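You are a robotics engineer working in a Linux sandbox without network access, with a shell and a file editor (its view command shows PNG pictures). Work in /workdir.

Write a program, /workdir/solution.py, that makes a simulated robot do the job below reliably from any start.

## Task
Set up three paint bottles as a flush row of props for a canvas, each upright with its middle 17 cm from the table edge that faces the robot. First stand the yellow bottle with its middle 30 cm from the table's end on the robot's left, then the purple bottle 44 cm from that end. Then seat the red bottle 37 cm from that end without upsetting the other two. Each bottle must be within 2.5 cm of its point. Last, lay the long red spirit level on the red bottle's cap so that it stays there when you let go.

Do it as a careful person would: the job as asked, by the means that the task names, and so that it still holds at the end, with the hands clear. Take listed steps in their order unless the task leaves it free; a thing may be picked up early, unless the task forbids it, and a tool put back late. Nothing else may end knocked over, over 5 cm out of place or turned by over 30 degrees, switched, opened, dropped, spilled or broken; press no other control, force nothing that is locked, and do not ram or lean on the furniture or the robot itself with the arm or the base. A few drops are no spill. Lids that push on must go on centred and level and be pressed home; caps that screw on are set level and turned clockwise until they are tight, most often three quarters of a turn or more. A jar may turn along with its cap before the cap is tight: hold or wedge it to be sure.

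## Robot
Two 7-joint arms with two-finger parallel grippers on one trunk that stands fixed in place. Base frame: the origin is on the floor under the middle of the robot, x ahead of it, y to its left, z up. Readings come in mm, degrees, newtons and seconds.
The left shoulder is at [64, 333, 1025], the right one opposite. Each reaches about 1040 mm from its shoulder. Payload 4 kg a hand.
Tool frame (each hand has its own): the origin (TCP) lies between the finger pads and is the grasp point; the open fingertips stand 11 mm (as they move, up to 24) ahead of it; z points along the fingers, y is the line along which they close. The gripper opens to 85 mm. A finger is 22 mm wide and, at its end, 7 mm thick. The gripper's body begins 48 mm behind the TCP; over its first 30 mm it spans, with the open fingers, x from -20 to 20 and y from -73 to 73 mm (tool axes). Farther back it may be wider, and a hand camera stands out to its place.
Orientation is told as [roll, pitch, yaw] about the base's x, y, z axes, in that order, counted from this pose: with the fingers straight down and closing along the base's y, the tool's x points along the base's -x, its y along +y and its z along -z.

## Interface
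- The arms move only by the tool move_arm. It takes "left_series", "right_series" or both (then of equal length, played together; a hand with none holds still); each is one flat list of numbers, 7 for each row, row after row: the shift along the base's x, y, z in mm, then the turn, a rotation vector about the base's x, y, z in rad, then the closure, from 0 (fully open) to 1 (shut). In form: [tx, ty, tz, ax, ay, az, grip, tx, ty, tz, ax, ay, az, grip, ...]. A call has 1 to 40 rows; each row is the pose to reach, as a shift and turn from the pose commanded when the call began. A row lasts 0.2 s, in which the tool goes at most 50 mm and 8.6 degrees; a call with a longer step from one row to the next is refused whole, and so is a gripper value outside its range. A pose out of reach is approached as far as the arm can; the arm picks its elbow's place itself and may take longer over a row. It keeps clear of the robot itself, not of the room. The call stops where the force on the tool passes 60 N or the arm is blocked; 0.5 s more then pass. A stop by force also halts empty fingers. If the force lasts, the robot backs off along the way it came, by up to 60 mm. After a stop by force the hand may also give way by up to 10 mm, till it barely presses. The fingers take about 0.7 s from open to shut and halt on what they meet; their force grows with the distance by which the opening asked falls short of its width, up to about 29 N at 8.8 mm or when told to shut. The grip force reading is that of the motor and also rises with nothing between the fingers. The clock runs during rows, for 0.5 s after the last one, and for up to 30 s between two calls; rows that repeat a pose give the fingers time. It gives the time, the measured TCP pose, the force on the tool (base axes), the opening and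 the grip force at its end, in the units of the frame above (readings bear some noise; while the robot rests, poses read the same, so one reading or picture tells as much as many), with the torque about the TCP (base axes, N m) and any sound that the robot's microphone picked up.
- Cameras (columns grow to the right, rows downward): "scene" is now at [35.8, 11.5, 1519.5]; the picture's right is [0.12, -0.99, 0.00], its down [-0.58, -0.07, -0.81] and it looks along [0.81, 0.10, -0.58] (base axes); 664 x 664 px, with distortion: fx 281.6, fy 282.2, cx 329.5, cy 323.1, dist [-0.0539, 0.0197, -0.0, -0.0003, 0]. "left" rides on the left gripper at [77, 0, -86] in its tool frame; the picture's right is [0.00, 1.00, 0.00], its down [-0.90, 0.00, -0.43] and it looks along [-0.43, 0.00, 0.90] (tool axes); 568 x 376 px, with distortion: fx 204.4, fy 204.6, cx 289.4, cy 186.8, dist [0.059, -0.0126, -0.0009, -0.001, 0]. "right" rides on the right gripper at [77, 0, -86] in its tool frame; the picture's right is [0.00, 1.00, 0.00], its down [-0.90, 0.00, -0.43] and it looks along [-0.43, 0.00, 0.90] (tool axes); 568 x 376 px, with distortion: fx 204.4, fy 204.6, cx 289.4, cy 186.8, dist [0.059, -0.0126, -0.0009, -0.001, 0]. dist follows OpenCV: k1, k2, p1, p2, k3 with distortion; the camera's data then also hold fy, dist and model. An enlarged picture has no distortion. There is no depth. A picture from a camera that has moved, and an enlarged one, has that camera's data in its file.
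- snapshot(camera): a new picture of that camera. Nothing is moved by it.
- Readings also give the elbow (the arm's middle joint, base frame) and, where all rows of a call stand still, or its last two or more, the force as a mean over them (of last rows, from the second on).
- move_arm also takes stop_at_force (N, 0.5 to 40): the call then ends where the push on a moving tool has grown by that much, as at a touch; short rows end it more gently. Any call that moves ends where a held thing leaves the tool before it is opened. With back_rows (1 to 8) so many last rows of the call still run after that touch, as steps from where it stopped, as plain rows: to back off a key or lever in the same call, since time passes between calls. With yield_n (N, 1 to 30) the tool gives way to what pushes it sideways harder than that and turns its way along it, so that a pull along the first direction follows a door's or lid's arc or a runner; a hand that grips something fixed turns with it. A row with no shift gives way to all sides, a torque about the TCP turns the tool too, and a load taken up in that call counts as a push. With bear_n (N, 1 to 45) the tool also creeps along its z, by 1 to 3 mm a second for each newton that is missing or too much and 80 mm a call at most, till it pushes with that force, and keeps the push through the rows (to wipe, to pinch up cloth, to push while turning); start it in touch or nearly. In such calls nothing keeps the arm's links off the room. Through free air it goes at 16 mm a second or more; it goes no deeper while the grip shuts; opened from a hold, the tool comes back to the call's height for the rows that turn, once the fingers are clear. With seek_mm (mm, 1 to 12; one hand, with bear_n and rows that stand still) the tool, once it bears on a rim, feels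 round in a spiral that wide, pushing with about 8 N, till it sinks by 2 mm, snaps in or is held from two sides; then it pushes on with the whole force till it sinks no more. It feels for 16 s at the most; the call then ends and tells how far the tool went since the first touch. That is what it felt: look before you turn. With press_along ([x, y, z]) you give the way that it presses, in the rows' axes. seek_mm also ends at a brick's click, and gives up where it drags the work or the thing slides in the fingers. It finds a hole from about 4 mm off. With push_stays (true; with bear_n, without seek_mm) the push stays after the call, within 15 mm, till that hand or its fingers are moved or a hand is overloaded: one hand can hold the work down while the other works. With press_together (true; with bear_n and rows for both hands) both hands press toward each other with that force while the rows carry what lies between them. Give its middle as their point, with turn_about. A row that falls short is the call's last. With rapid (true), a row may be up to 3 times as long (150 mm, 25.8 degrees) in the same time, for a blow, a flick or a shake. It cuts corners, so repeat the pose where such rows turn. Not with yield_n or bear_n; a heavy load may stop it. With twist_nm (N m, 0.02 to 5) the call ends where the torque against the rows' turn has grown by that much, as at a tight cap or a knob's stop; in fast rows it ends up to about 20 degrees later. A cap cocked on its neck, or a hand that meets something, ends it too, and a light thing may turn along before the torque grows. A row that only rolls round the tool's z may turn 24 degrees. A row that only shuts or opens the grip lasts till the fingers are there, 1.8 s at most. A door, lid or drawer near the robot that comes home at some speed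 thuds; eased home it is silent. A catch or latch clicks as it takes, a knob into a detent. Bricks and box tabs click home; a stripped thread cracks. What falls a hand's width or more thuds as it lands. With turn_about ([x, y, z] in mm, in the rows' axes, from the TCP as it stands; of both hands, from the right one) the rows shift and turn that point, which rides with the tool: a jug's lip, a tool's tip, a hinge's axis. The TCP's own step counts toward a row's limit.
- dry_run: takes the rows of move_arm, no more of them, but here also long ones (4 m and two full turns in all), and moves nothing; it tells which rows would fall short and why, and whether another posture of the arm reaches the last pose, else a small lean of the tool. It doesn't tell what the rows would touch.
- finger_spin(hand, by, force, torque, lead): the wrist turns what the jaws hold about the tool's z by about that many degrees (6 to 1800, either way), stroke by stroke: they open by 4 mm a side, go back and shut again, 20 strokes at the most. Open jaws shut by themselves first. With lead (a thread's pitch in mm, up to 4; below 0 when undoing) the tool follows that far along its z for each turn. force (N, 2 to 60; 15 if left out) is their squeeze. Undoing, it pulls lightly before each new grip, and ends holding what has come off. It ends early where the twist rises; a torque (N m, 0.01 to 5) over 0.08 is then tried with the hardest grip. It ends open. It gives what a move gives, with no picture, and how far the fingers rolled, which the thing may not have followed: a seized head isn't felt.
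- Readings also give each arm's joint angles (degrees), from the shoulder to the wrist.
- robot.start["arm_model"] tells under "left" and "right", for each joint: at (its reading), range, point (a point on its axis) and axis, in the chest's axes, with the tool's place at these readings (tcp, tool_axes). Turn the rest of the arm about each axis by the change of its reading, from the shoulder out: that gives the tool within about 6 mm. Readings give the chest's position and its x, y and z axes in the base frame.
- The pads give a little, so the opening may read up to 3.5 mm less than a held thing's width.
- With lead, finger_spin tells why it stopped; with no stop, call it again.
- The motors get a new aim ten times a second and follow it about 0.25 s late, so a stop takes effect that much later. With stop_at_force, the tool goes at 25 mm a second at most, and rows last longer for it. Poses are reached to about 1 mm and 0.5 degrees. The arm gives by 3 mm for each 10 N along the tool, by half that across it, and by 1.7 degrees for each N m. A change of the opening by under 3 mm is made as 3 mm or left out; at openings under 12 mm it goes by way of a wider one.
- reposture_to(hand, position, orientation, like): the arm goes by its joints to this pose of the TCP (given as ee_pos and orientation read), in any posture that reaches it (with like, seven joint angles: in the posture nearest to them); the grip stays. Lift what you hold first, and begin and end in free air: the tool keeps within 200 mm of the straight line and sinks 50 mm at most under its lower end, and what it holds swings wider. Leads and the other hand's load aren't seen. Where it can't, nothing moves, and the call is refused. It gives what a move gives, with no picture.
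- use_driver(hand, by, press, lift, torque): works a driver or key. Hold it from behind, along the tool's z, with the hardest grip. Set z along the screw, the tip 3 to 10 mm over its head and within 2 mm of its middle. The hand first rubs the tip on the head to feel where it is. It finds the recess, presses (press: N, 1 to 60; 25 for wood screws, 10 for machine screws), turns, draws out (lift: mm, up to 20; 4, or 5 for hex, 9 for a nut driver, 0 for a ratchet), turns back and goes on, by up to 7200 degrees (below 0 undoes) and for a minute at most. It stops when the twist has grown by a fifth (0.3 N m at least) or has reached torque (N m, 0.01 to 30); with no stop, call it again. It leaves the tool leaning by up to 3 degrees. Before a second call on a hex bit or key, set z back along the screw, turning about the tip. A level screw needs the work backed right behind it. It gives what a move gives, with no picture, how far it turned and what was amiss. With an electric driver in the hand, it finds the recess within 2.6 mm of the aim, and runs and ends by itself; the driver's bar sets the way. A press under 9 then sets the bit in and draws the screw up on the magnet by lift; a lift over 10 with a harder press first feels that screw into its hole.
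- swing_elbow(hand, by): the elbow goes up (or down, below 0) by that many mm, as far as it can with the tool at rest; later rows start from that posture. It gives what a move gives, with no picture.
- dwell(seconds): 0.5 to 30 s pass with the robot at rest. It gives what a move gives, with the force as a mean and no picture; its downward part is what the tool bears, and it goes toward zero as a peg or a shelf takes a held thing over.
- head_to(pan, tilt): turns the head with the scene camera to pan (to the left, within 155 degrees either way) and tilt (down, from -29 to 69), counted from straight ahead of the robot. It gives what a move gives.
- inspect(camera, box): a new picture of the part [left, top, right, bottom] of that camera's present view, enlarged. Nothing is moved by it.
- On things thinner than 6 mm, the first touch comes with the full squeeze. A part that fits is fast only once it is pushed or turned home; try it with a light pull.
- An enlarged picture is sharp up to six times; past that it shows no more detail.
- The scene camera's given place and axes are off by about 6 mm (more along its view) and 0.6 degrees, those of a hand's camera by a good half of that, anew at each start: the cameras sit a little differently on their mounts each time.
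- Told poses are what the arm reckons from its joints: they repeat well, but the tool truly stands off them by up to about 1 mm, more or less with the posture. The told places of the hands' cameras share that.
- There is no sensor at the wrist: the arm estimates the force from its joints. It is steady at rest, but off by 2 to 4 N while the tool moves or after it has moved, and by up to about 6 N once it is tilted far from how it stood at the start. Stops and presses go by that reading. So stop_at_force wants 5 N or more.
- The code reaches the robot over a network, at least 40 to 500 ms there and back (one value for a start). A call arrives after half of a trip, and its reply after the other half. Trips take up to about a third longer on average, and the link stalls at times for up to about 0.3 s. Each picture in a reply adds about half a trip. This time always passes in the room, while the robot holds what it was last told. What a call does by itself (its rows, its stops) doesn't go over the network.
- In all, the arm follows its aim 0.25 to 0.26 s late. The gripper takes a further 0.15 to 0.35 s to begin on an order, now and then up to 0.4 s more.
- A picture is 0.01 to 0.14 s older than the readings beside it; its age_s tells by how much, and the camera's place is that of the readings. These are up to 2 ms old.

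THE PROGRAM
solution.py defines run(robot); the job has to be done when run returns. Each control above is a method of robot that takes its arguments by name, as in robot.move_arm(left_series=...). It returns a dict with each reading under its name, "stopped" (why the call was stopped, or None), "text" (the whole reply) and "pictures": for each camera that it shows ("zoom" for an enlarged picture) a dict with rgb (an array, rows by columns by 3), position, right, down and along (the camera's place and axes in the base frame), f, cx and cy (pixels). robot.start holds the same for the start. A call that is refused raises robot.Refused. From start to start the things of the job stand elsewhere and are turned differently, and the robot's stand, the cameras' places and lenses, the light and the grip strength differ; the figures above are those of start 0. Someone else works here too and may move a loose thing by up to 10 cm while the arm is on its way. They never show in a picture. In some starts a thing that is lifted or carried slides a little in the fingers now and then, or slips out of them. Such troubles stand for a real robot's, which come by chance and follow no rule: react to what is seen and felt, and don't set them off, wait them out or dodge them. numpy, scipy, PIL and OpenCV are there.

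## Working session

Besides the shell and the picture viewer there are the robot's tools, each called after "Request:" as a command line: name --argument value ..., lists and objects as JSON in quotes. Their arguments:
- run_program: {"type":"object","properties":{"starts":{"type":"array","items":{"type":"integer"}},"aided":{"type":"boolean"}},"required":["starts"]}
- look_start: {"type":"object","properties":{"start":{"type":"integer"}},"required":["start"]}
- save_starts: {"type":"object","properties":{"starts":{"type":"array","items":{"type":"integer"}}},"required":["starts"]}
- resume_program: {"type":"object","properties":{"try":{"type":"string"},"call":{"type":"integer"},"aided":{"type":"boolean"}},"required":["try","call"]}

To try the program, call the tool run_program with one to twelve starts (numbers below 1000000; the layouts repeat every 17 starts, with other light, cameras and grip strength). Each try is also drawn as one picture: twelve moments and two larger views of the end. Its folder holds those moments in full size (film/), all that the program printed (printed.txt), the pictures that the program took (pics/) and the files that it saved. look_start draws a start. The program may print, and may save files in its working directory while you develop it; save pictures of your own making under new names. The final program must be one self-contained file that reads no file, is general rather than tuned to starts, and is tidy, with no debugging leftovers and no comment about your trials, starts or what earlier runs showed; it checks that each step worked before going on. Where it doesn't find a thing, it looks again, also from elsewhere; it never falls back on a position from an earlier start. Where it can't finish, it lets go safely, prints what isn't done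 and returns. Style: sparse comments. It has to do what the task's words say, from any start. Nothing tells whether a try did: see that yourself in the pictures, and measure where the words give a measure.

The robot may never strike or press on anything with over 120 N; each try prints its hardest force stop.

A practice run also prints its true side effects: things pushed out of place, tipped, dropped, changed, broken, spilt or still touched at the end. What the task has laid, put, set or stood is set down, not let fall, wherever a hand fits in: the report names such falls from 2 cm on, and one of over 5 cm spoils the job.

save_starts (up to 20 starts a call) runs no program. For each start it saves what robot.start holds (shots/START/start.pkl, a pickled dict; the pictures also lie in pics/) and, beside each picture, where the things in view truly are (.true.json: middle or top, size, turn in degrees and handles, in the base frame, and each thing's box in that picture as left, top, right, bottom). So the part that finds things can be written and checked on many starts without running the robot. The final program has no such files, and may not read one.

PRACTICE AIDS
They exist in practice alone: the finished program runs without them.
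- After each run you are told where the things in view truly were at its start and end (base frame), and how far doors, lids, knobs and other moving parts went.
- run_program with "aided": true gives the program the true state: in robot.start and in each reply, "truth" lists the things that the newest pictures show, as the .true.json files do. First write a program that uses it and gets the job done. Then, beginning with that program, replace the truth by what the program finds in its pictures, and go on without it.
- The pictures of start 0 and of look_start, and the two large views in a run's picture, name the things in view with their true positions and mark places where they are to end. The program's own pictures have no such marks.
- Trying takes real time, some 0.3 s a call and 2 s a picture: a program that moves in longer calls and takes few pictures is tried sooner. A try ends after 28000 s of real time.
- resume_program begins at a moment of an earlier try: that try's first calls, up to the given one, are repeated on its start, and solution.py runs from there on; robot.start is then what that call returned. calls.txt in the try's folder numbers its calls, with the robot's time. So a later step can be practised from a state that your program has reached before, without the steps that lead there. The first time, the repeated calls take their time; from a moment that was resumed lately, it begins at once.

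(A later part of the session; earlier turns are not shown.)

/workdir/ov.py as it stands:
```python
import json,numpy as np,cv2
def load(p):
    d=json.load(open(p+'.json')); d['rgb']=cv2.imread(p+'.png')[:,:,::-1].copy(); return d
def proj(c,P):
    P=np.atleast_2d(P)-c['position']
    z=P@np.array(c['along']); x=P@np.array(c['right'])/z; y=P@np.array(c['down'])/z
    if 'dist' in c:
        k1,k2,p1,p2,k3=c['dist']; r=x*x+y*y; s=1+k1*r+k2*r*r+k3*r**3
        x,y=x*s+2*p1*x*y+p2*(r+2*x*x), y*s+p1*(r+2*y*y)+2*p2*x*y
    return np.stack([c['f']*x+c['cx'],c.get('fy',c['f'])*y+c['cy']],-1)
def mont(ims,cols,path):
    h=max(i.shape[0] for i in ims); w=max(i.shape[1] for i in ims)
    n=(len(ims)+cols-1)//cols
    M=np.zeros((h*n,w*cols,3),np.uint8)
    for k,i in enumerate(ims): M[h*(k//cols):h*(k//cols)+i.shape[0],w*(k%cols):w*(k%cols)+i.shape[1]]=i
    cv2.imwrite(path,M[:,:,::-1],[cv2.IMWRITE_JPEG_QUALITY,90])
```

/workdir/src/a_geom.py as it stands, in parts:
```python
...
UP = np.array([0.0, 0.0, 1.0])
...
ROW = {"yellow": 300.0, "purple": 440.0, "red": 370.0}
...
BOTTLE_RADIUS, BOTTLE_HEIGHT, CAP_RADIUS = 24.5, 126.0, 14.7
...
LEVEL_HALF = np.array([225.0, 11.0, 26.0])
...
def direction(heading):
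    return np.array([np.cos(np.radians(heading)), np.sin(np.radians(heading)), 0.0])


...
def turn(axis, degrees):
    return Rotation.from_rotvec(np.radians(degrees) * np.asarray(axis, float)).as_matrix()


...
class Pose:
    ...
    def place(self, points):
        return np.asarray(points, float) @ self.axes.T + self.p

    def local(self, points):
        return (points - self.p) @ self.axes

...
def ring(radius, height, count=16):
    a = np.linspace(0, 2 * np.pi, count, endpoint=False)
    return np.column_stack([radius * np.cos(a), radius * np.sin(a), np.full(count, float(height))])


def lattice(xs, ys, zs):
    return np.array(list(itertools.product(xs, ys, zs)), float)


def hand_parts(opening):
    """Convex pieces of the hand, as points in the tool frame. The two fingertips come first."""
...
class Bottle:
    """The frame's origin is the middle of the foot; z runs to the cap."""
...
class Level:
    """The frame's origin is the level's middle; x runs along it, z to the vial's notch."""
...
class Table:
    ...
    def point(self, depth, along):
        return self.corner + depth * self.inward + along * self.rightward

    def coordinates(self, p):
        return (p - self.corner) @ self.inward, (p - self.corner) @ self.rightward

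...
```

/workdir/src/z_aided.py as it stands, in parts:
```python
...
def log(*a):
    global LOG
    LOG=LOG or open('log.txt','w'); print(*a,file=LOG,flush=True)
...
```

```bash
cd /workdir; for s in 6 14; do echo == $s; grep REL runs/006_start$s/log.txt | awk '{k=$2 $7 $9 $11 $13; if(k!=p)print; p=k}' | head -40;  tail -n 12 runs/006_start$s/log.txt | cut -c1-200 | sed 's/ J \[[^]]*\]//'; done
```

```text
== 6
REL yellow 37.1 z 1019 fwd 4 side -1 up -12 tilt 0 w 47.5
REL yellow 38.0 z 1027 fwd 4 side -1 up -11 tilt 0 w 47.5
REL yellow 42.1 z 1026 fwd 4 side -0 up -11 tilt 0 w 47.5
REL yellow 43.0 z 1027 fwd 4 side -1 up -11 tilt 0 w 47.5
REL yellow 44.6 z 1002 fwd 4 side -0 up -12 tilt 0 w 47.5
REL purple 73.0 z 1019 fwd 4 side -0 up -11 tilt 0 w 46.8
REL purple 75.1 z 1027 fwd 5 side 0 up -11 tilt 0 w 46.8
REL purple 76.4 z 1027 fwd 5 side -0 up -11 tilt 1 w 46.8
REL purple 77.7 z 1028 fwd 5 side -1 up -10 tilt 0 w 46.8
REL purple 78.9 z 1027 fwd 4 side 0 up -11 tilt 0 w 46.8
REL purple 80.5 z 1002 fwd 5 side -0 up -11 tilt 0 w 46.8
REL red 106.3 z 1020 fwd 4 side -0 up -11 tilt 0 w 47.5
REL red 107.4 z 1048 fwd 4 side -0 up -12 tilt 0 w 47.5
REL red 110.1 z 1047 fwd 4 side -0 up -11 tilt 0 w 47.5
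REL red 111.4 z 1048 fwd 4 side 0 up -12 tilt 0 w 47.2
REL red 115.0 z 1047 fwd 4 side -0 up -12 tilt 0 w 47.2
REL red 116.5 z 1027 fwd 4 side -0 up -13 tilt 0 w 47.2
REL red 117.8 z 1000 fwd 4 side 0 up -13 tilt 0 w 47.2
REL red 118.6 z 997 fwd 4 side -1 up -12 tilt 0 w 47.2
REL level 151.2 z 977 fwd 1 side 1 up -51 tilt 0 w 22.0
REL level 152.5 z 1045 fwd -0 side 0 up -51 tilt 0 w 22.0
REL level 153.8 z 1085 fwd 0 side 0 up -51 tilt 0 w 22.0
REL level 155.0 z 1086 fwd -0 side 1 up -51 tilt 0 w 22.0
REL level 156.3 z 1085 fwd -0 side 0 up -51 tilt 1 w 22.0
REL level 157.6 z 1085 fwd 1 side 0 up -51 tilt 1 w 22.0
REL level 158.8 z 1085 fwd 0 side -0 up -51 tilt 1 w 22.0
      T yellow [602.0, 129.0, 963.0] -93.0 4
      T level [536.0, 137.0, 1034.0] -26.0 1
REL level 158.8 z 1085 fwd 0 side -0 up -51 tilt 1 w 22.0
102 move_arm left 160.3 [547.5, 105.8, 1085.0] [0.0, 27.8, 171.1] w 0.0 F [-1.6, -3.5, 1.4] stopped in row 3 (left hand): the held thing left the tool; the commanded po
      T yellow [616.0, 196.0, 942.0] -76.0 70
      T red [686.0, 39.0, 924.0] 106.0 90
      T level [491.0, 47.0, 927.0] -1.0 89
103 dwell left 163.0 [547.4, 106.0, 1085.1] [0.0, 27.8, 171.1] w 0.0 F [-1.6, -3.5, 1.3]  []
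      T yellow [642.0, 203.0, 924.0] -13.0 90
      T red [683.0, 50.0, 924.0] -76.0 90
      T level [331.0, 46.0, 858.0] 7.0 87
105 head_to left 164.4 [547.4, 106.0, 1085.1] [0.0, 27.8, 171.1] w 0.0 F [-1.6, -3.4, 1.3]  []
== 14
REL yellow 35.4 z 1019 fwd 3 side 1 up -45 tilt 1 w 46.0
REL yellow 36.2 z 1026 fwd 4 side 1 up -44 tilt 2 w 46.0
REL yellow 37.5 z 1027 fwd 4 side 1 up -45 tilt 2 w 46.0
REL yellow 38.8 z 1026 fwd 3 side 1 up -46 tilt 1 w 46.0
REL yellow 40.0 z 1026 fwd 4 side 1 up -45 tilt 2 w 46.0
REL yellow 40.8 z 1028 fwd 3 side 1 up -45 tilt 2 w 46.0
REL yellow 42.2 z 1007 fwd 4 side 1 up -45 tilt 1 w 46.0
REL yellow 43.1 z 1006 fwd 3 side 0 up -44 tilt 1 w 46.0
REL yellow 44.2 z 1003 fwd 3 side 0 up -42 tilt 0 w 46.0
REL yellow 45.0 z 996 fwd 3 side 1 up -34 tilt 0 w 46.0
REL purple 71.4 z 1018 fwd 4 side -0 up -10 tilt 0 w 47.2
REL purple 72.2 z 1028 fwd 4 side -0 up -11 tilt 0 w 47.2
REL purple 73.4 z 1027 fwd 4 side -0 up -10 tilt 0 w 47.2
REL purple 75.5 z 1026 fwd 5 side 0 up -10 tilt 0 w 47.2
REL purple 76.8 z 1002 fwd 4 side 0 up -10 tilt 0 w 47.2
REL red 101.5 z 1020 fwd 4 side 0 up -11 tilt 0 w 46.4
REL red 102.5 z 1047 fwd 4 side -1 up -11 tilt 0 w 46.4
REL red 105.1 z 1046 fwd 3 side 0 up -10 tilt 0 w 46.4
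REL red 106.3 z 1047 fwd 4 side 0 up -11 tilt 0 w 46.4
REL red 107.3 z 1047 fwd 4 side 1 up -10 tilt 0 w 46.4
REL red 108.7 z 1027 fwd 4 side 0 up -10 tilt 0 w 46.4
REL red 110.6 z 998 fwd 4 side 1 up -11 tilt 0 w 46.4
83 move_arm right 121.3 [509.7, 42.4, 1024.3] [0.5, 27.7, -91.7] w 55.6 F [0.3, -0.5, 0.5]  []
84 move_arm right 122.5 [509.8, 42.1, 1025.3] [0.5, 27.8, -91.8] w 85.2 F [0.3, 1.0, -0.4]  []
86 move_arm right 124.1 [509.8, 42.1, 1025.2] [0.5, 27.8, -91.8] w 42.4 F [0.5, 1.1, -0.4]  []
87 move_arm right 125.8 [510.9, 63.2, 984.7] [-0.2, 28.2, -92.0] w 42.4 F [0.4, 1.3, -1.2]  []
89 move_arm right 128.0 [512.0, 88.9, 937.4] [-0.2, 28.2, -92.0] w 42.4 F [0.9, 1.0, 0.7]  []
90 move_arm right 129.4 [512.1, 89.4, 937.7] [-0.1, 27.9, -92.1] w 22.0 F [-0.3, 0.8, -0.8]  []
      T level [511.0, 89.0, 926.0] 88.0 0
92 move_arm right 131.6 [514.7, 89.0, 982.3] [0.4, 28.1, -91.9] w 0.0 F [-0.2, 0.8, -0.5] stopped in row 3 (right hand): the held thing left the tool; the commanded po
      T level [513.0, 89.0, 927.0] 88.0 3
93 dwell left 134.2 [440.3, 600.3, 1209.9] [0.0, 24.7, -160.1] w 73.6 F [0.0, -1.3, 0.6]  []
      T level [514.0, 89.0, 926.0] 88.0 0
95 head_to left 135.4 [440.2, 600.3, 1209.8] [0.0, 24.7, -160.1] w 73.6 F [-0.2, -1.3, 0.7]  []
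```

```bash
cd /workdir; cat > stats.py <<'EOF'
from ov import *; import pickle,glob,collections
S=collections.defaultdict(list); W=[]
def white(rgb):
    v=rgb.reshape(-1,3).astype(float)[::7]; l=v.sum(1); a,b=np.percentile(l,[70,90]); return np.median(v[(l>=a)&(l<=b)],0)
for f in sorted(glob.glob('runs/00[456]_*/v*.pkl')):
    d=pickle.load(open(f,'rb')); c=d['pic']
    if 'held' in f or 'trouble' in f or d['cam']=='zoom' and 'v001' not in f: continue
    w=white(c['rgb']); W.append(w); im=cv2.blur(c['rgb'].astype(np.float32),(3,3))
    def add(k,p):
        u=proj(c,p)[0]
        if (np.array(p)-c['position'])@c['along']>0 and 5<u[0]<im.shape[1]-5 and 5<u[1]<(205 if d['cam']!='zoom' else 660):
            n=(im[int(u[1]),int(u[0])]+5)/(w+5); S[k+('/z' if d['cam']=='zoom' else '')].append([np.log(n[0]/n[1]),np.log(n[2]/n[1]),n.max()])
    for t in d['truth']:
        if 'paint bottle' in t['name']:
            p=np.array(t['centre']); v=c['position']-p; v[2]=0; v/=np.linalg.norm(v)
            if d['cam']=='zoom': p=p+0
            add(t['name'][:6],p+v*23+[0,0,30]); add('cap',p+[0,0,64])
        if t['name']=='spirit level' and d['cam']!='zoom':
            p=np.array(t['centre']); a=np.radians(t['yaw']); e=np.array([np.cos(a),np.sin(a),0])
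            add('vial',p+[0,0,18]+e*11)
            for s in (-180,-80,80,180): add('level',p+e*s+[0,0,24])
    if d['table'] is not None:
        for x in (30,220):
            for y in (20,230,600): add('table',d['table'][0]+[x,-y,0])
        add('floor',d['table'][0]+[-30,-300,0]);add('floor',d['table'][0]+[100,30,0])
np.set_printoptions(precision=2,suppress=True,linewidth=200)
print(np.percentile(W,[0,5,50,95,100],axis=0))
for k,v in sorted(S.items()):
    q=np.percentile(v,[3,15,50,85,97],axis=0); print(k.ljust(9),len(v),'a',q[:,0],'b',q[:,1],'L',q[:,2])
EOF
python3 stats.py
```

```text
[[139.   110.    80.  ]
 [164.3  130.15  93.  ]
 [207.5  172.   125.  ]
 [249.85 213.4  156.  ]
 [255.   238.   174.  ]]
blue p    70 a [-0.71 -0.65 -0.49 -0.33 -0.15] b [0.39 0.65 0.74 0.84 0.86] L [0.46 0.5  0.57 0.63 0.66]
blue p/z  1 a [-0.45 -0.45 -0.45 -0.45 -0.45] b [0.73 0.73 0.73 0.73 0.73] L [0.5 0.5 0.5 0.5 0.5]
cap       309 a [-0.1  -0.06 -0.03 -0.    0.02] b [-0.11  0.06  0.11  0.15  0.18] L [0.24 0.29 0.36 0.52 0.86]
cap/z     43 a [-0.12 -0.05 -0.01  0.04  0.12] b [-0.05  0.01  0.1   0.13  0.18] L [0.19 0.25 0.32 0.5  1.37]
floor     43 a [-0.11 -0.05  0.    0.13  0.96] b [-0.26 -0.24  0.02  0.07  0.17] L [0.26 0.32 0.43 0.49 0.69]
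green     66 a [-0.6  -0.59 -0.54 -0.46 -0.4 ] b [-1.21 -1.12 -0.97 -0.8  -0.68] L [0.31 0.36 0.42 0.44 0.49]
level     155 a [0.03 0.42 0.77 0.88 0.93] b [-0.03  0.02  0.05  0.11  0.16] L [0.69 0.74 0.8  0.9  1.09]
red pa    78 a [0.26 0.96 1.24 1.39 1.5 ] b [-0.7  -0.25 -0.17 -0.1  -0.04] L [0.38 0.43 0.52 0.65 0.69]
red pa/z  14 a [0.83 1.02 1.2  1.3  1.4 ] b [-0.32 -0.23 -0.16 -0.09 -0.05] L [0.52 0.53 0.55 0.58 0.6 ]
table     428 a [-0.08 -0.02  0.01  0.09  0.78] b [-1.66 -0.07 -0.01  0.02  0.11] L [0.35 0.79 0.97 1.08 1.17]
vial      68 a [-0.27 -0.24 -0.2  -0.    0.15] b [-1.44 -1.19 -0.87 -0.47 -0.14] L [0.51 0.7  0.93 1.07 1.27]
violet    88 a [0.11 0.25 0.32 0.43 0.5 ] b [0.2  0.53 0.84 1.03 1.15] L [0.26 0.3  0.45 0.52 0.58]
violet/z  14 a [0.24 0.24 0.37 0.42 0.45] b [0.73 0.89 0.98 1.04 1.07] L [0.45 0.47 0.51 0.54 0.58]
white     16 a [-0.04 -0.02 -0.01  0.02  0.02] b [-0.04 -0.03  0.02  0.05  0.09] L [0.28 0.38 0.6  0.76 1.  ]
yellow    114 a [0.11 0.15 0.19 0.21 0.25] b [-2.79 -2.55 -2.02 -1.4  -0.29] L [0.49 0.56 0.71 0.78 0.82]
yellow/z  14 a [0.15 0.18 0.21 0.22 0.23] b [-2.48 -2.32 -2.13 -1.85 -1.38] L [0.64 0.66 0.68 0.73 0.75]
```

```bash
cd /workdir; cat > src/b_see.py <<'EOF'
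LAYERS = ("cap", "yellow", "purple", "red", "other", "vial", "seen")
CAP_SHAPE = np.vstack([ring(CAP_RADIUS, 126, 24), ring(CAP_RADIUS, 110, 24), ring(13.5, 105, 24)])
SHOULDER_SHAPE = np.vstack([ring(13.5, 105, 24), ring(24, 92, 24), ring(24, 80, 24)])
BODY_SHAPE = np.vstack([ring(24.5, 92, 12), ring(24.5, 2, 12)])
BAR_SHAPE = lattice((-217, 217), (-10.8, 10.8), (-26, 26))
VIAL_SHAPE = np.vstack([ring(r, h, 8) for r, h in ((3.3, -20), (5.3, -6), (5.3, 6), (3.3, 20))])[:, ::-1] + 16 * UP
CELL = 4.0


def ramp(x, zero, one):
    return np.clip((x - zero) / (one - zero), 0, 1)


def climb(score, steps, rounds=5):
    """Pattern search for the offsets that maximise `score`, beginning with `steps`."""
    best, steps = np.zeros(len(steps)), np.diag(np.array(steps, float))
    moves = [sign * step for step in steps for sign in (1, -1)]
    moves += [s * a + t * b for a, b in itertools.combinations(steps, 2) for s in (1, -1) for t in (1, -1)]
    top = score(best)
    for scale in 0.5 ** np.arange(rounds):
        for _ in range(12):
            before = top
            for move in moves:
                value = score(best + scale * move)
                if value > top:
                    best, top = best + scale * move, value
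            if top <= before:
                break
    return best


class View:
    """One picture, undistorted and split into colour layers; the hand and `covers` are blanked out."""

    def __init__(self, picture, covers=()):
        self.camera = Pose(picture["position"], np.column_stack([picture[k] for k in ("right", "down", "along")]))
        self.focal = np.array([picture["f"], picture.get("fy", picture["f"])])
        self.centre = np.array([picture["cx"], picture["cy"]])
        rgb = np.asarray(picture["rgb"], np.float32)
        self.size = np.array(rgb.shape[1::-1])
        seen = np.ones(rgb.shape[:2], np.float32)
        if "dist" in picture:
            lens = np.array([[self.focal[0], 0, self.centre[0]], [0, self.focal[1], self.centre[1]], [0, 0, 1]])
            rgb, seen = (cv2.undistort(image, lens, np.array(picture["dist"], float)) for image in (rgb, seen))
        self.seen = (seen > 0.99).astype(np.uint8)
        for cover in covers:
            self.blank(self.seen, cover, 5)
        rgb = cv2.GaussianBlur(rgb, (0, 0), 0.8) + 5
        pixels = rgb[self.seen > 0][::5]
        low, high = np.percentile(pixels.sum(axis=1), [70, 90])
        rgb /= np.median(pixels[(pixels.sum(axis=1) >= low) & (pixels.sum(axis=1) <= high)], axis=0)
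        self.light = rgb.max(axis=2)
        redness, blueness = np.log(rgb[..., 0] / rgb[..., 1]), np.log(rgb[..., 2] / rgb[..., 1])
        tint = np.hypot(redness + 0.02, blueness - 0.08)
        yellow = ramp(blueness, -0.45, -0.95) * ramp(redness, -0.05, 0.08) * ramp(redness, 0.5, 0.35)
        purple = ramp(blueness, 0.25, 0.5) * ramp(redness, 0.0, 0.12) * ramp(blueness - redness, 0, 0.2)
        red = (ramp(redness, 0.15, 0.5) * ramp(blueness + 0.45 * redness, -0.05, 0.1)
               * ramp(redness - 2 * blueness, -0.1, 0.1))
        other = ramp(tint, 0.3, 0.5) * np.clip(1 - yellow - purple - red, 0, 1)
        cap = ramp(self.light - 1.5 * np.clip(blueness, -0.1, 0.16), 0.68, 0.42) * ramp(tint, 0.36, 0.2)
        vial = ramp(blueness, -0.2, -0.55) * ramp(redness, 0.05, -0.1)
        self.layers = np.dstack([cap, yellow, purple, red, other, vial, np.ones_like(cap)]) * self.seen[..., None]
        self.integrate()

    def integrate(self):
        sums = np.cumsum(self.layers, axis=1) - self.layers / 2
        self.sums = np.pad(sums, ((1, 1), (0, 0), (0, 0))).astype(np.float32)

    def project(self, points):
        q = self.camera.local(points)
        return q[..., :2] / np.maximum(q[..., 2:], 3) * self.focal + self.centre

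    def outline(self, points):
        return cv2.convexHull(self.project(points).astype(np.float32))[:, 0]

    def blank(self, image, points, margin):
        if self.camera.local(points)[:, 2].max() > 20:
            corners = np.round(self.outline(points)).astype(np.int32)
            cv2.fillConvexPoly(image, corners, 0)
            cv2.polylines(image, [corners], True, 0, 2 * margin + 1)

    def ignore_red(self, points):
        keep = np.ones_like(self.seen)
        self.blank(keep, points, 2)
        self.layers[(keep == 0) & (self.layers[..., LAYERS.index("red")] > 0.1)] = 0
        self.integrate()

    def content(self, polygon):
        """The sum of each layer inside a convex polygon, by Green's theorem."""
        if polygon is not None and (polygon.min() < 0 or (polygon >= self.size).any()):
            frame = np.array([[0, 0], [1, 0], [1, 1], [0, 1]]) * self.size - 0.5
            polygon = common(polygon, frame.astype(np.float32))
        if polygon is None:
            return dict.fromkeys(LAYERS, 0.0)
        loop = np.vstack([polygon, polygon[:1]])
        count = max(2, 200 // len(polygon))
        at = np.arange(len(polygon) * count + 1) / count
        x, y = (np.interp(at, np.arange(len(loop)), loop[:, k]).astype(np.float32) for k in (0, 1))
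        values = cv2.remap(self.sums, (x[1:] + x[:-1])[None] / 2, (y[1:] + y[:-1])[None] / 2 + 1,
                           cv2.INTER_LINEAR, borderMode=cv2.BORDER_REPLICATE)[0]
        sign = np.sign(cv2.contourArea(polygon, oriented=True))
        return dict(zip(LAYERS, sign * np.diff(y) @ values))

    def sample(self, image, points):
        u = self.project(points).astype(np.float32)
        return cv2.remap(np.ascontiguousarray(image, np.float32), u[..., 0], u[..., 1], cv2.INTER_LINEAR)

    def plan(self, layer, points):
        return self.sample(self.layers[..., LAYERS.index(layer)], points)

    def doubt(self, p):
        return 3 + np.linalg.norm(p - self.camera.p) / 110 * (2 if self.camera.p[2] > 1450 else 1)


def common(a, b):
    area, polygon = cv2.intersectConvexConvex(a, b)
    return polygon[:, 0] if area > 0.5 and polygon is not None else None


def table_cells(table):
    depth, along = np.meshgrid(np.arange(-40, 680, CELL), np.arange(-40, 1000, CELL), indexing="ij")
    return table.point(depth[..., None], along[..., None])


def stamp(image, angle, length, width, offset=0.0):
    """Mean of a table map over a rectangle that lies `offset` from each cell, along `angle`."""
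    reach = int((length / 2 + abs(offset)) / CELL) + int(width / 2 / CELL) + 1
    depth, right = np.mgrid[-reach:reach + 1, -reach:reach + 1] * CELL
    c, s = direction(angle)[:2]
    kernel = (np.abs(depth * c - right * s - offset) <= length / 2) & (np.abs(depth * s + right * c) <= width / 2)
    return cv2.filter2D(image, -1, (kernel / kernel.sum()).astype(np.float32), borderType=cv2.BORDER_CONSTANT)


def peaks(response, count, least):
    response, found = response.copy(), []
    while len(found) < count and response.max() > least:
        row, column = np.unravel_index(response.argmax(), response.shape)
        found.append((row, column))
        response[max(0, row - 10):row + 11, max(0, column - 10):column + 11] = -1
    return found


def edge_line(view, origin, heading, across, along, angles):
    """Offset and heading of the line where the dark floor gives way to the table top, and its contrast."""
    best = (-1.0, 0.0, heading)
    for angle in heading + np.asarray(angles):
        points = origin + across[:, None, None] * direction(angle) + along[:, None] * direction(angle + 90)
        light, seen = view.sample(np.minimum(view.light, 0.9), points), view.sample(view.seen, points) > 0.99
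        near, far = (np.where(np.roll(seen, k, 0) & np.roll(seen, -k, 0),
                              np.roll(light, -k, 0) - np.roll(light, k, 0), 0).mean(axis=1) for k in (2, 8))
        rise = np.minimum(near, far + 0.05)[8:-8]
        k = int(rise.argmax())
        if rise[k] > best[0]:
            weight = np.maximum(near[k + 5:k + 12], 0) ** 2
            best = (rise[k], weight @ across[k + 5:k + 12] / max(weight.sum(), 1e-9), angle)
    return best


def find_table(view, guess, spread, swing):
    """The table's near left corner and heading, at the height of `guess` and within `spread` of it."""
    across = np.arange(-spread - 16, spread + 16, 2.0)
    middle = guess.point(0, 370)
    along = np.arange(-420, 330, 6.0)
    _, _, heading = edge_line(view, middle, guess.heading, across, along, np.arange(-swing, swing + 0.1, 0.5))
    front, depth, heading = edge_line(view, middle, heading, across, along, np.arange(-0.5, 0.51, 0.1))
    corner = middle + depth * direction(heading) + 370 * direction(heading + 90)
    end, offset, _ = edge_line(view, corner, heading - 90, across, np.arange(10, 290, 4.0), [0])
    if min(front, end) < 0.1:
        return None
    return Table(corner + offset * direction(heading - 90), heading)


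def bottle_match(view, pose, colour):
    """How well a bottle at `pose` explains the picture, and whether it is plainly there."""
    top, shoulder_line = view.outline(pose.place(CAP_SHAPE)), view.outline(pose.place(SHOULDER_SHAPE))
    cap, rim, both = view.content(top), view.content(shoulder_line), view.content(common(top, shoulder_line))
    body = view.content(view.outline(pose.place(BODY_SHAPE)))
    painted, shown = rim[colour] - both[colour], rim["seen"] - both["seen"]
    score = cap["cap"] - cap["seen"] / 2 + painted - shown / 2 + 0.3 * body[colour]
    plain = (cap["seen"] > 0.45 * cv2.contourArea(top) and shown > 0.15 * cap["seen"]
             and cap["cap"] > 0.66 * cap["seen"] and painted > 0.6 * shown)
    return score, plain


def standing(p, x=0.0, y=0.0):
    return Pose(p + [x, y, 0])


def lying(middle, heading):
    axes = np.column_stack([-UP, direction(heading + 90), direction(heading)])
    return Pose(middle - 62 * direction(heading), axes)


def fit_standing(view, colour, foot):
    x, y = climb(lambda d: bottle_match(view, standing(foot, *d), colour)[0], (4, 4))
    return standing(foot, x, y)


def fit_lying(view, colour, cap, heading):
    def pose(d):
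        return lying(cap + [d[0], d[1], 0] - 50 * direction(heading + d[2]), heading + d[2])
    return pose(climb(lambda d: bottle_match(view, pose(d), colour)[0], (4, 4, 8), 4))


def find_bottles(view, table, colour, count):
    cells = table_cells(table)
    cap = view.plan("cap", cells + 120 * UP)
    response = (stamp(cap, 0, 16, 16) * (1.2 - stamp(cap, 0, 70, 70))
                * stamp(view.plan(colour, cells + 88 * UP), 0, 44, 44))
    poses = [fit_standing(view, colour, cells[at]) for at in peaks(response, count, 0.08)]
    if colour in ROW:
        cells = cells + BOTTLE_RADIUS * UP
        cap, paint = view.plan("cap", cells), view.plan(colour, cells)
        cap = stamp(cap, 0, 16, 16) * (1.2 - stamp(cap, 0, 70, 70))
        angles = np.arange(0, 360, 20)
        response = np.array([cap * stamp(paint, a, 20, 44, -28) * (1 + stamp(paint, a, 80, 44, -76)) for a in angles])
        for at in peaks(response.max(axis=0), 2, 0.25):
            poses.append(fit_lying(view, colour, cells[at], table.heading + angles[response[:, at[0], at[1]].argmax()]))
    found = []
    for pose in poses:
        score, plain = bottle_match(view, pose, colour)
        bottle = Bottle(pose, view.doubt(pose.p))
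        if plain and min(table.coordinates(bottle.middle)) > 0:
            found.append((score * (1.0 if bottle.upright else 0.85), bottle))
    return [bottle for _, bottle in sorted(found, key=lambda item: -item[0])]


def level_match(view, pose):
    bar, vial = view.content(view.outline(pose.place(BAR_SHAPE))), view.content(view.outline(pose.place(VIAL_SHAPE)))
    score = bar["red"] + bar["vial"] - bar["seen"] / 2 + 2 * vial["vial"] - vial["seen"]
    plain = bar["red"] > 0.7 * bar["seen"] and vial["vial"] > 0.5 * vial["seen"] > 4
    return score, plain


def resting(p, heading, roll):
    """A level whose underside has its middle at `p`: upright (roll 0) or on one of its faces (90, -90)."""
    return Pose(p + LEVEL_HALF[1 if roll else 2] * UP, turn(UP, heading) @ turn([1, 0, 0], roll))


def fit_level(view, p, heading, roll):
    def pose(d):
        return resting(p + d[0] * direction(heading) + d[1] * direction(heading + 90), heading + d[2], roll)
    return pose(climb(lambda d: level_match(view, pose(d))[0], (8, 4, 1.5)))


def find_level(view, table, rises=(0.0,)):
    """The level, lying at one of the heights `rises` above the table."""
    found = []
    for rise in rises:
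        cells = table_cells(table) + rise * UP
        red, seen, vial = (view.plan(layer, cells + 36 * UP) for layer in ("red", "seen", "vial"))
        angles = np.arange(0, 180, 4)
        response = np.array([stamp(red + vial - seen / 2, a, 434, 20) for a in angles])
        response += 0.4 * stamp(vial, 0, 20, 20)
        k, row, column = np.unravel_index(response.argmax(), response.shape)
        for roll in (0, 90, -90) if response.max() > 0.1 else ():
            pose = fit_level(view, cells[row, column], table.heading + angles[k], roll)
            score, plain = level_match(view, pose)
            if plain:
                found.append((score * (0.93 if roll else 1.0), Level(pose, view.doubt(pose.p))))
    return max(found, key=lambda item: item[0])[1] if found else None


EOF
cat > ev.py <<'EOF'
import sys,glob,pickle,time,collections
exec(open('src/a_geom.py').read()+open('src/b_see.py').read())
np.set_printoptions(precision=1,suppress=True,linewidth=200)
def mk(d):
    cov=[Pose(*d['tool']).place(p) for p in hand_parts(d['opening'])[:8]] if d['cam']!='zoom' else []
    return View(d['pic'],cov)
def true_table(run):
    d=pickle.load(open(sorted(glob.glob(run+'/v*look*.pkl')+glob.glob(run+'/v*survey*.pkl'))[0],'rb')); return Table(*d['table'])
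def load(f): return pickle.load(open(f,'rb'))
EOF
cat > ev_table.py <<'EOF'
from ev import *
for run in sorted(glob.glob('runs/00[456]_*')):
    T=true_table(run); out=[]
    t0=time.time()
    for f in sorted(glob.glob(run+'/v00[123]*.pkl')):
        d=load(f); v=mk(d)
        t=find_table(v,Table([500,370,900],0),220,20) if d['cam']=='zoom' else find_table(v,Table(T.corner+[10,-10,0],1),50,3)
        out.append(None if t is None else np.array([*(t.point(0,370)-T.point(0,370))[:2],t.heading]))
    print(run,*out,round(time.time()-t0,1))
EOF
python3 ev_table.py
```

```text
runs/004_start0 [-16.1  -7.1  -0.6] [5.6 0.2 0.2] [ 3.3 -5.2  0.6] 0.4
runs/005_start1 [-32.1  -2.1   0.6] [-1.4  2.6 -0.5] [ 0.9 -1.  -0.2] 0.3
runs/005_start13 [-21.3  13.4  -0.6] [-6.1  3.3 -0.1] [-4.6  6.8 -0.2] 0.3
runs/005_start15 [-16.8   1.1  -0. ] [ 0.8 -2.5  0.4] [-2.2 -2.4  0.7] 0.3
runs/005_start16 [-25.5  14.    0.2] [ 0.1 -4.3  0.1] [  0.6 -11.1  -0.1] 0.3
runs/005_start2 [-25.5   1.9  -0.1] [ 8.4  4.8 -0. ] [ 8.5  7.5 -0.1] 0.3
runs/005_start4 [-33.7 -14.9   0.3] [-0.2  3.8 -0.1] [-0.1  6.4 -0. ] 0.3
runs/005_start5 [-17.   -0.6   0.5] [-3.   1.2 -0.5] [-0.9 -3.8 -0.3] 0.3
runs/005_start6 [-15.1   5.8  -0.1] [-5.6 -0.2 -0.1] [-6.9 -2.4  0.2] 0.3
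runs/005_start7 [-17.4  -1.8  -0.2] [ 0.8 -5.3  0.6] [ -2.  -11.7   0.4] 0.3
runs/005_start9 [-26.1  -5.    0.8] [-1.   1.6 -0.1] [-0.8 -3.6 -0. ] 0.3
runs/006_start14 [-23.3   6.9  -0.2] [-1.7  7.4 -0. ] [-1.  11.6  0.1] 0.3
runs/006_start6 [-15.1   5.8  -0.1] [-5.6 -0.2 -0.1] [-6.9 -2.4  0.2] 0.3
runs/006_start8 [-35.8   3.8  -0.5] [-0.7  6.5  0.2] [-2.5  6.   0.5] 0.3
```

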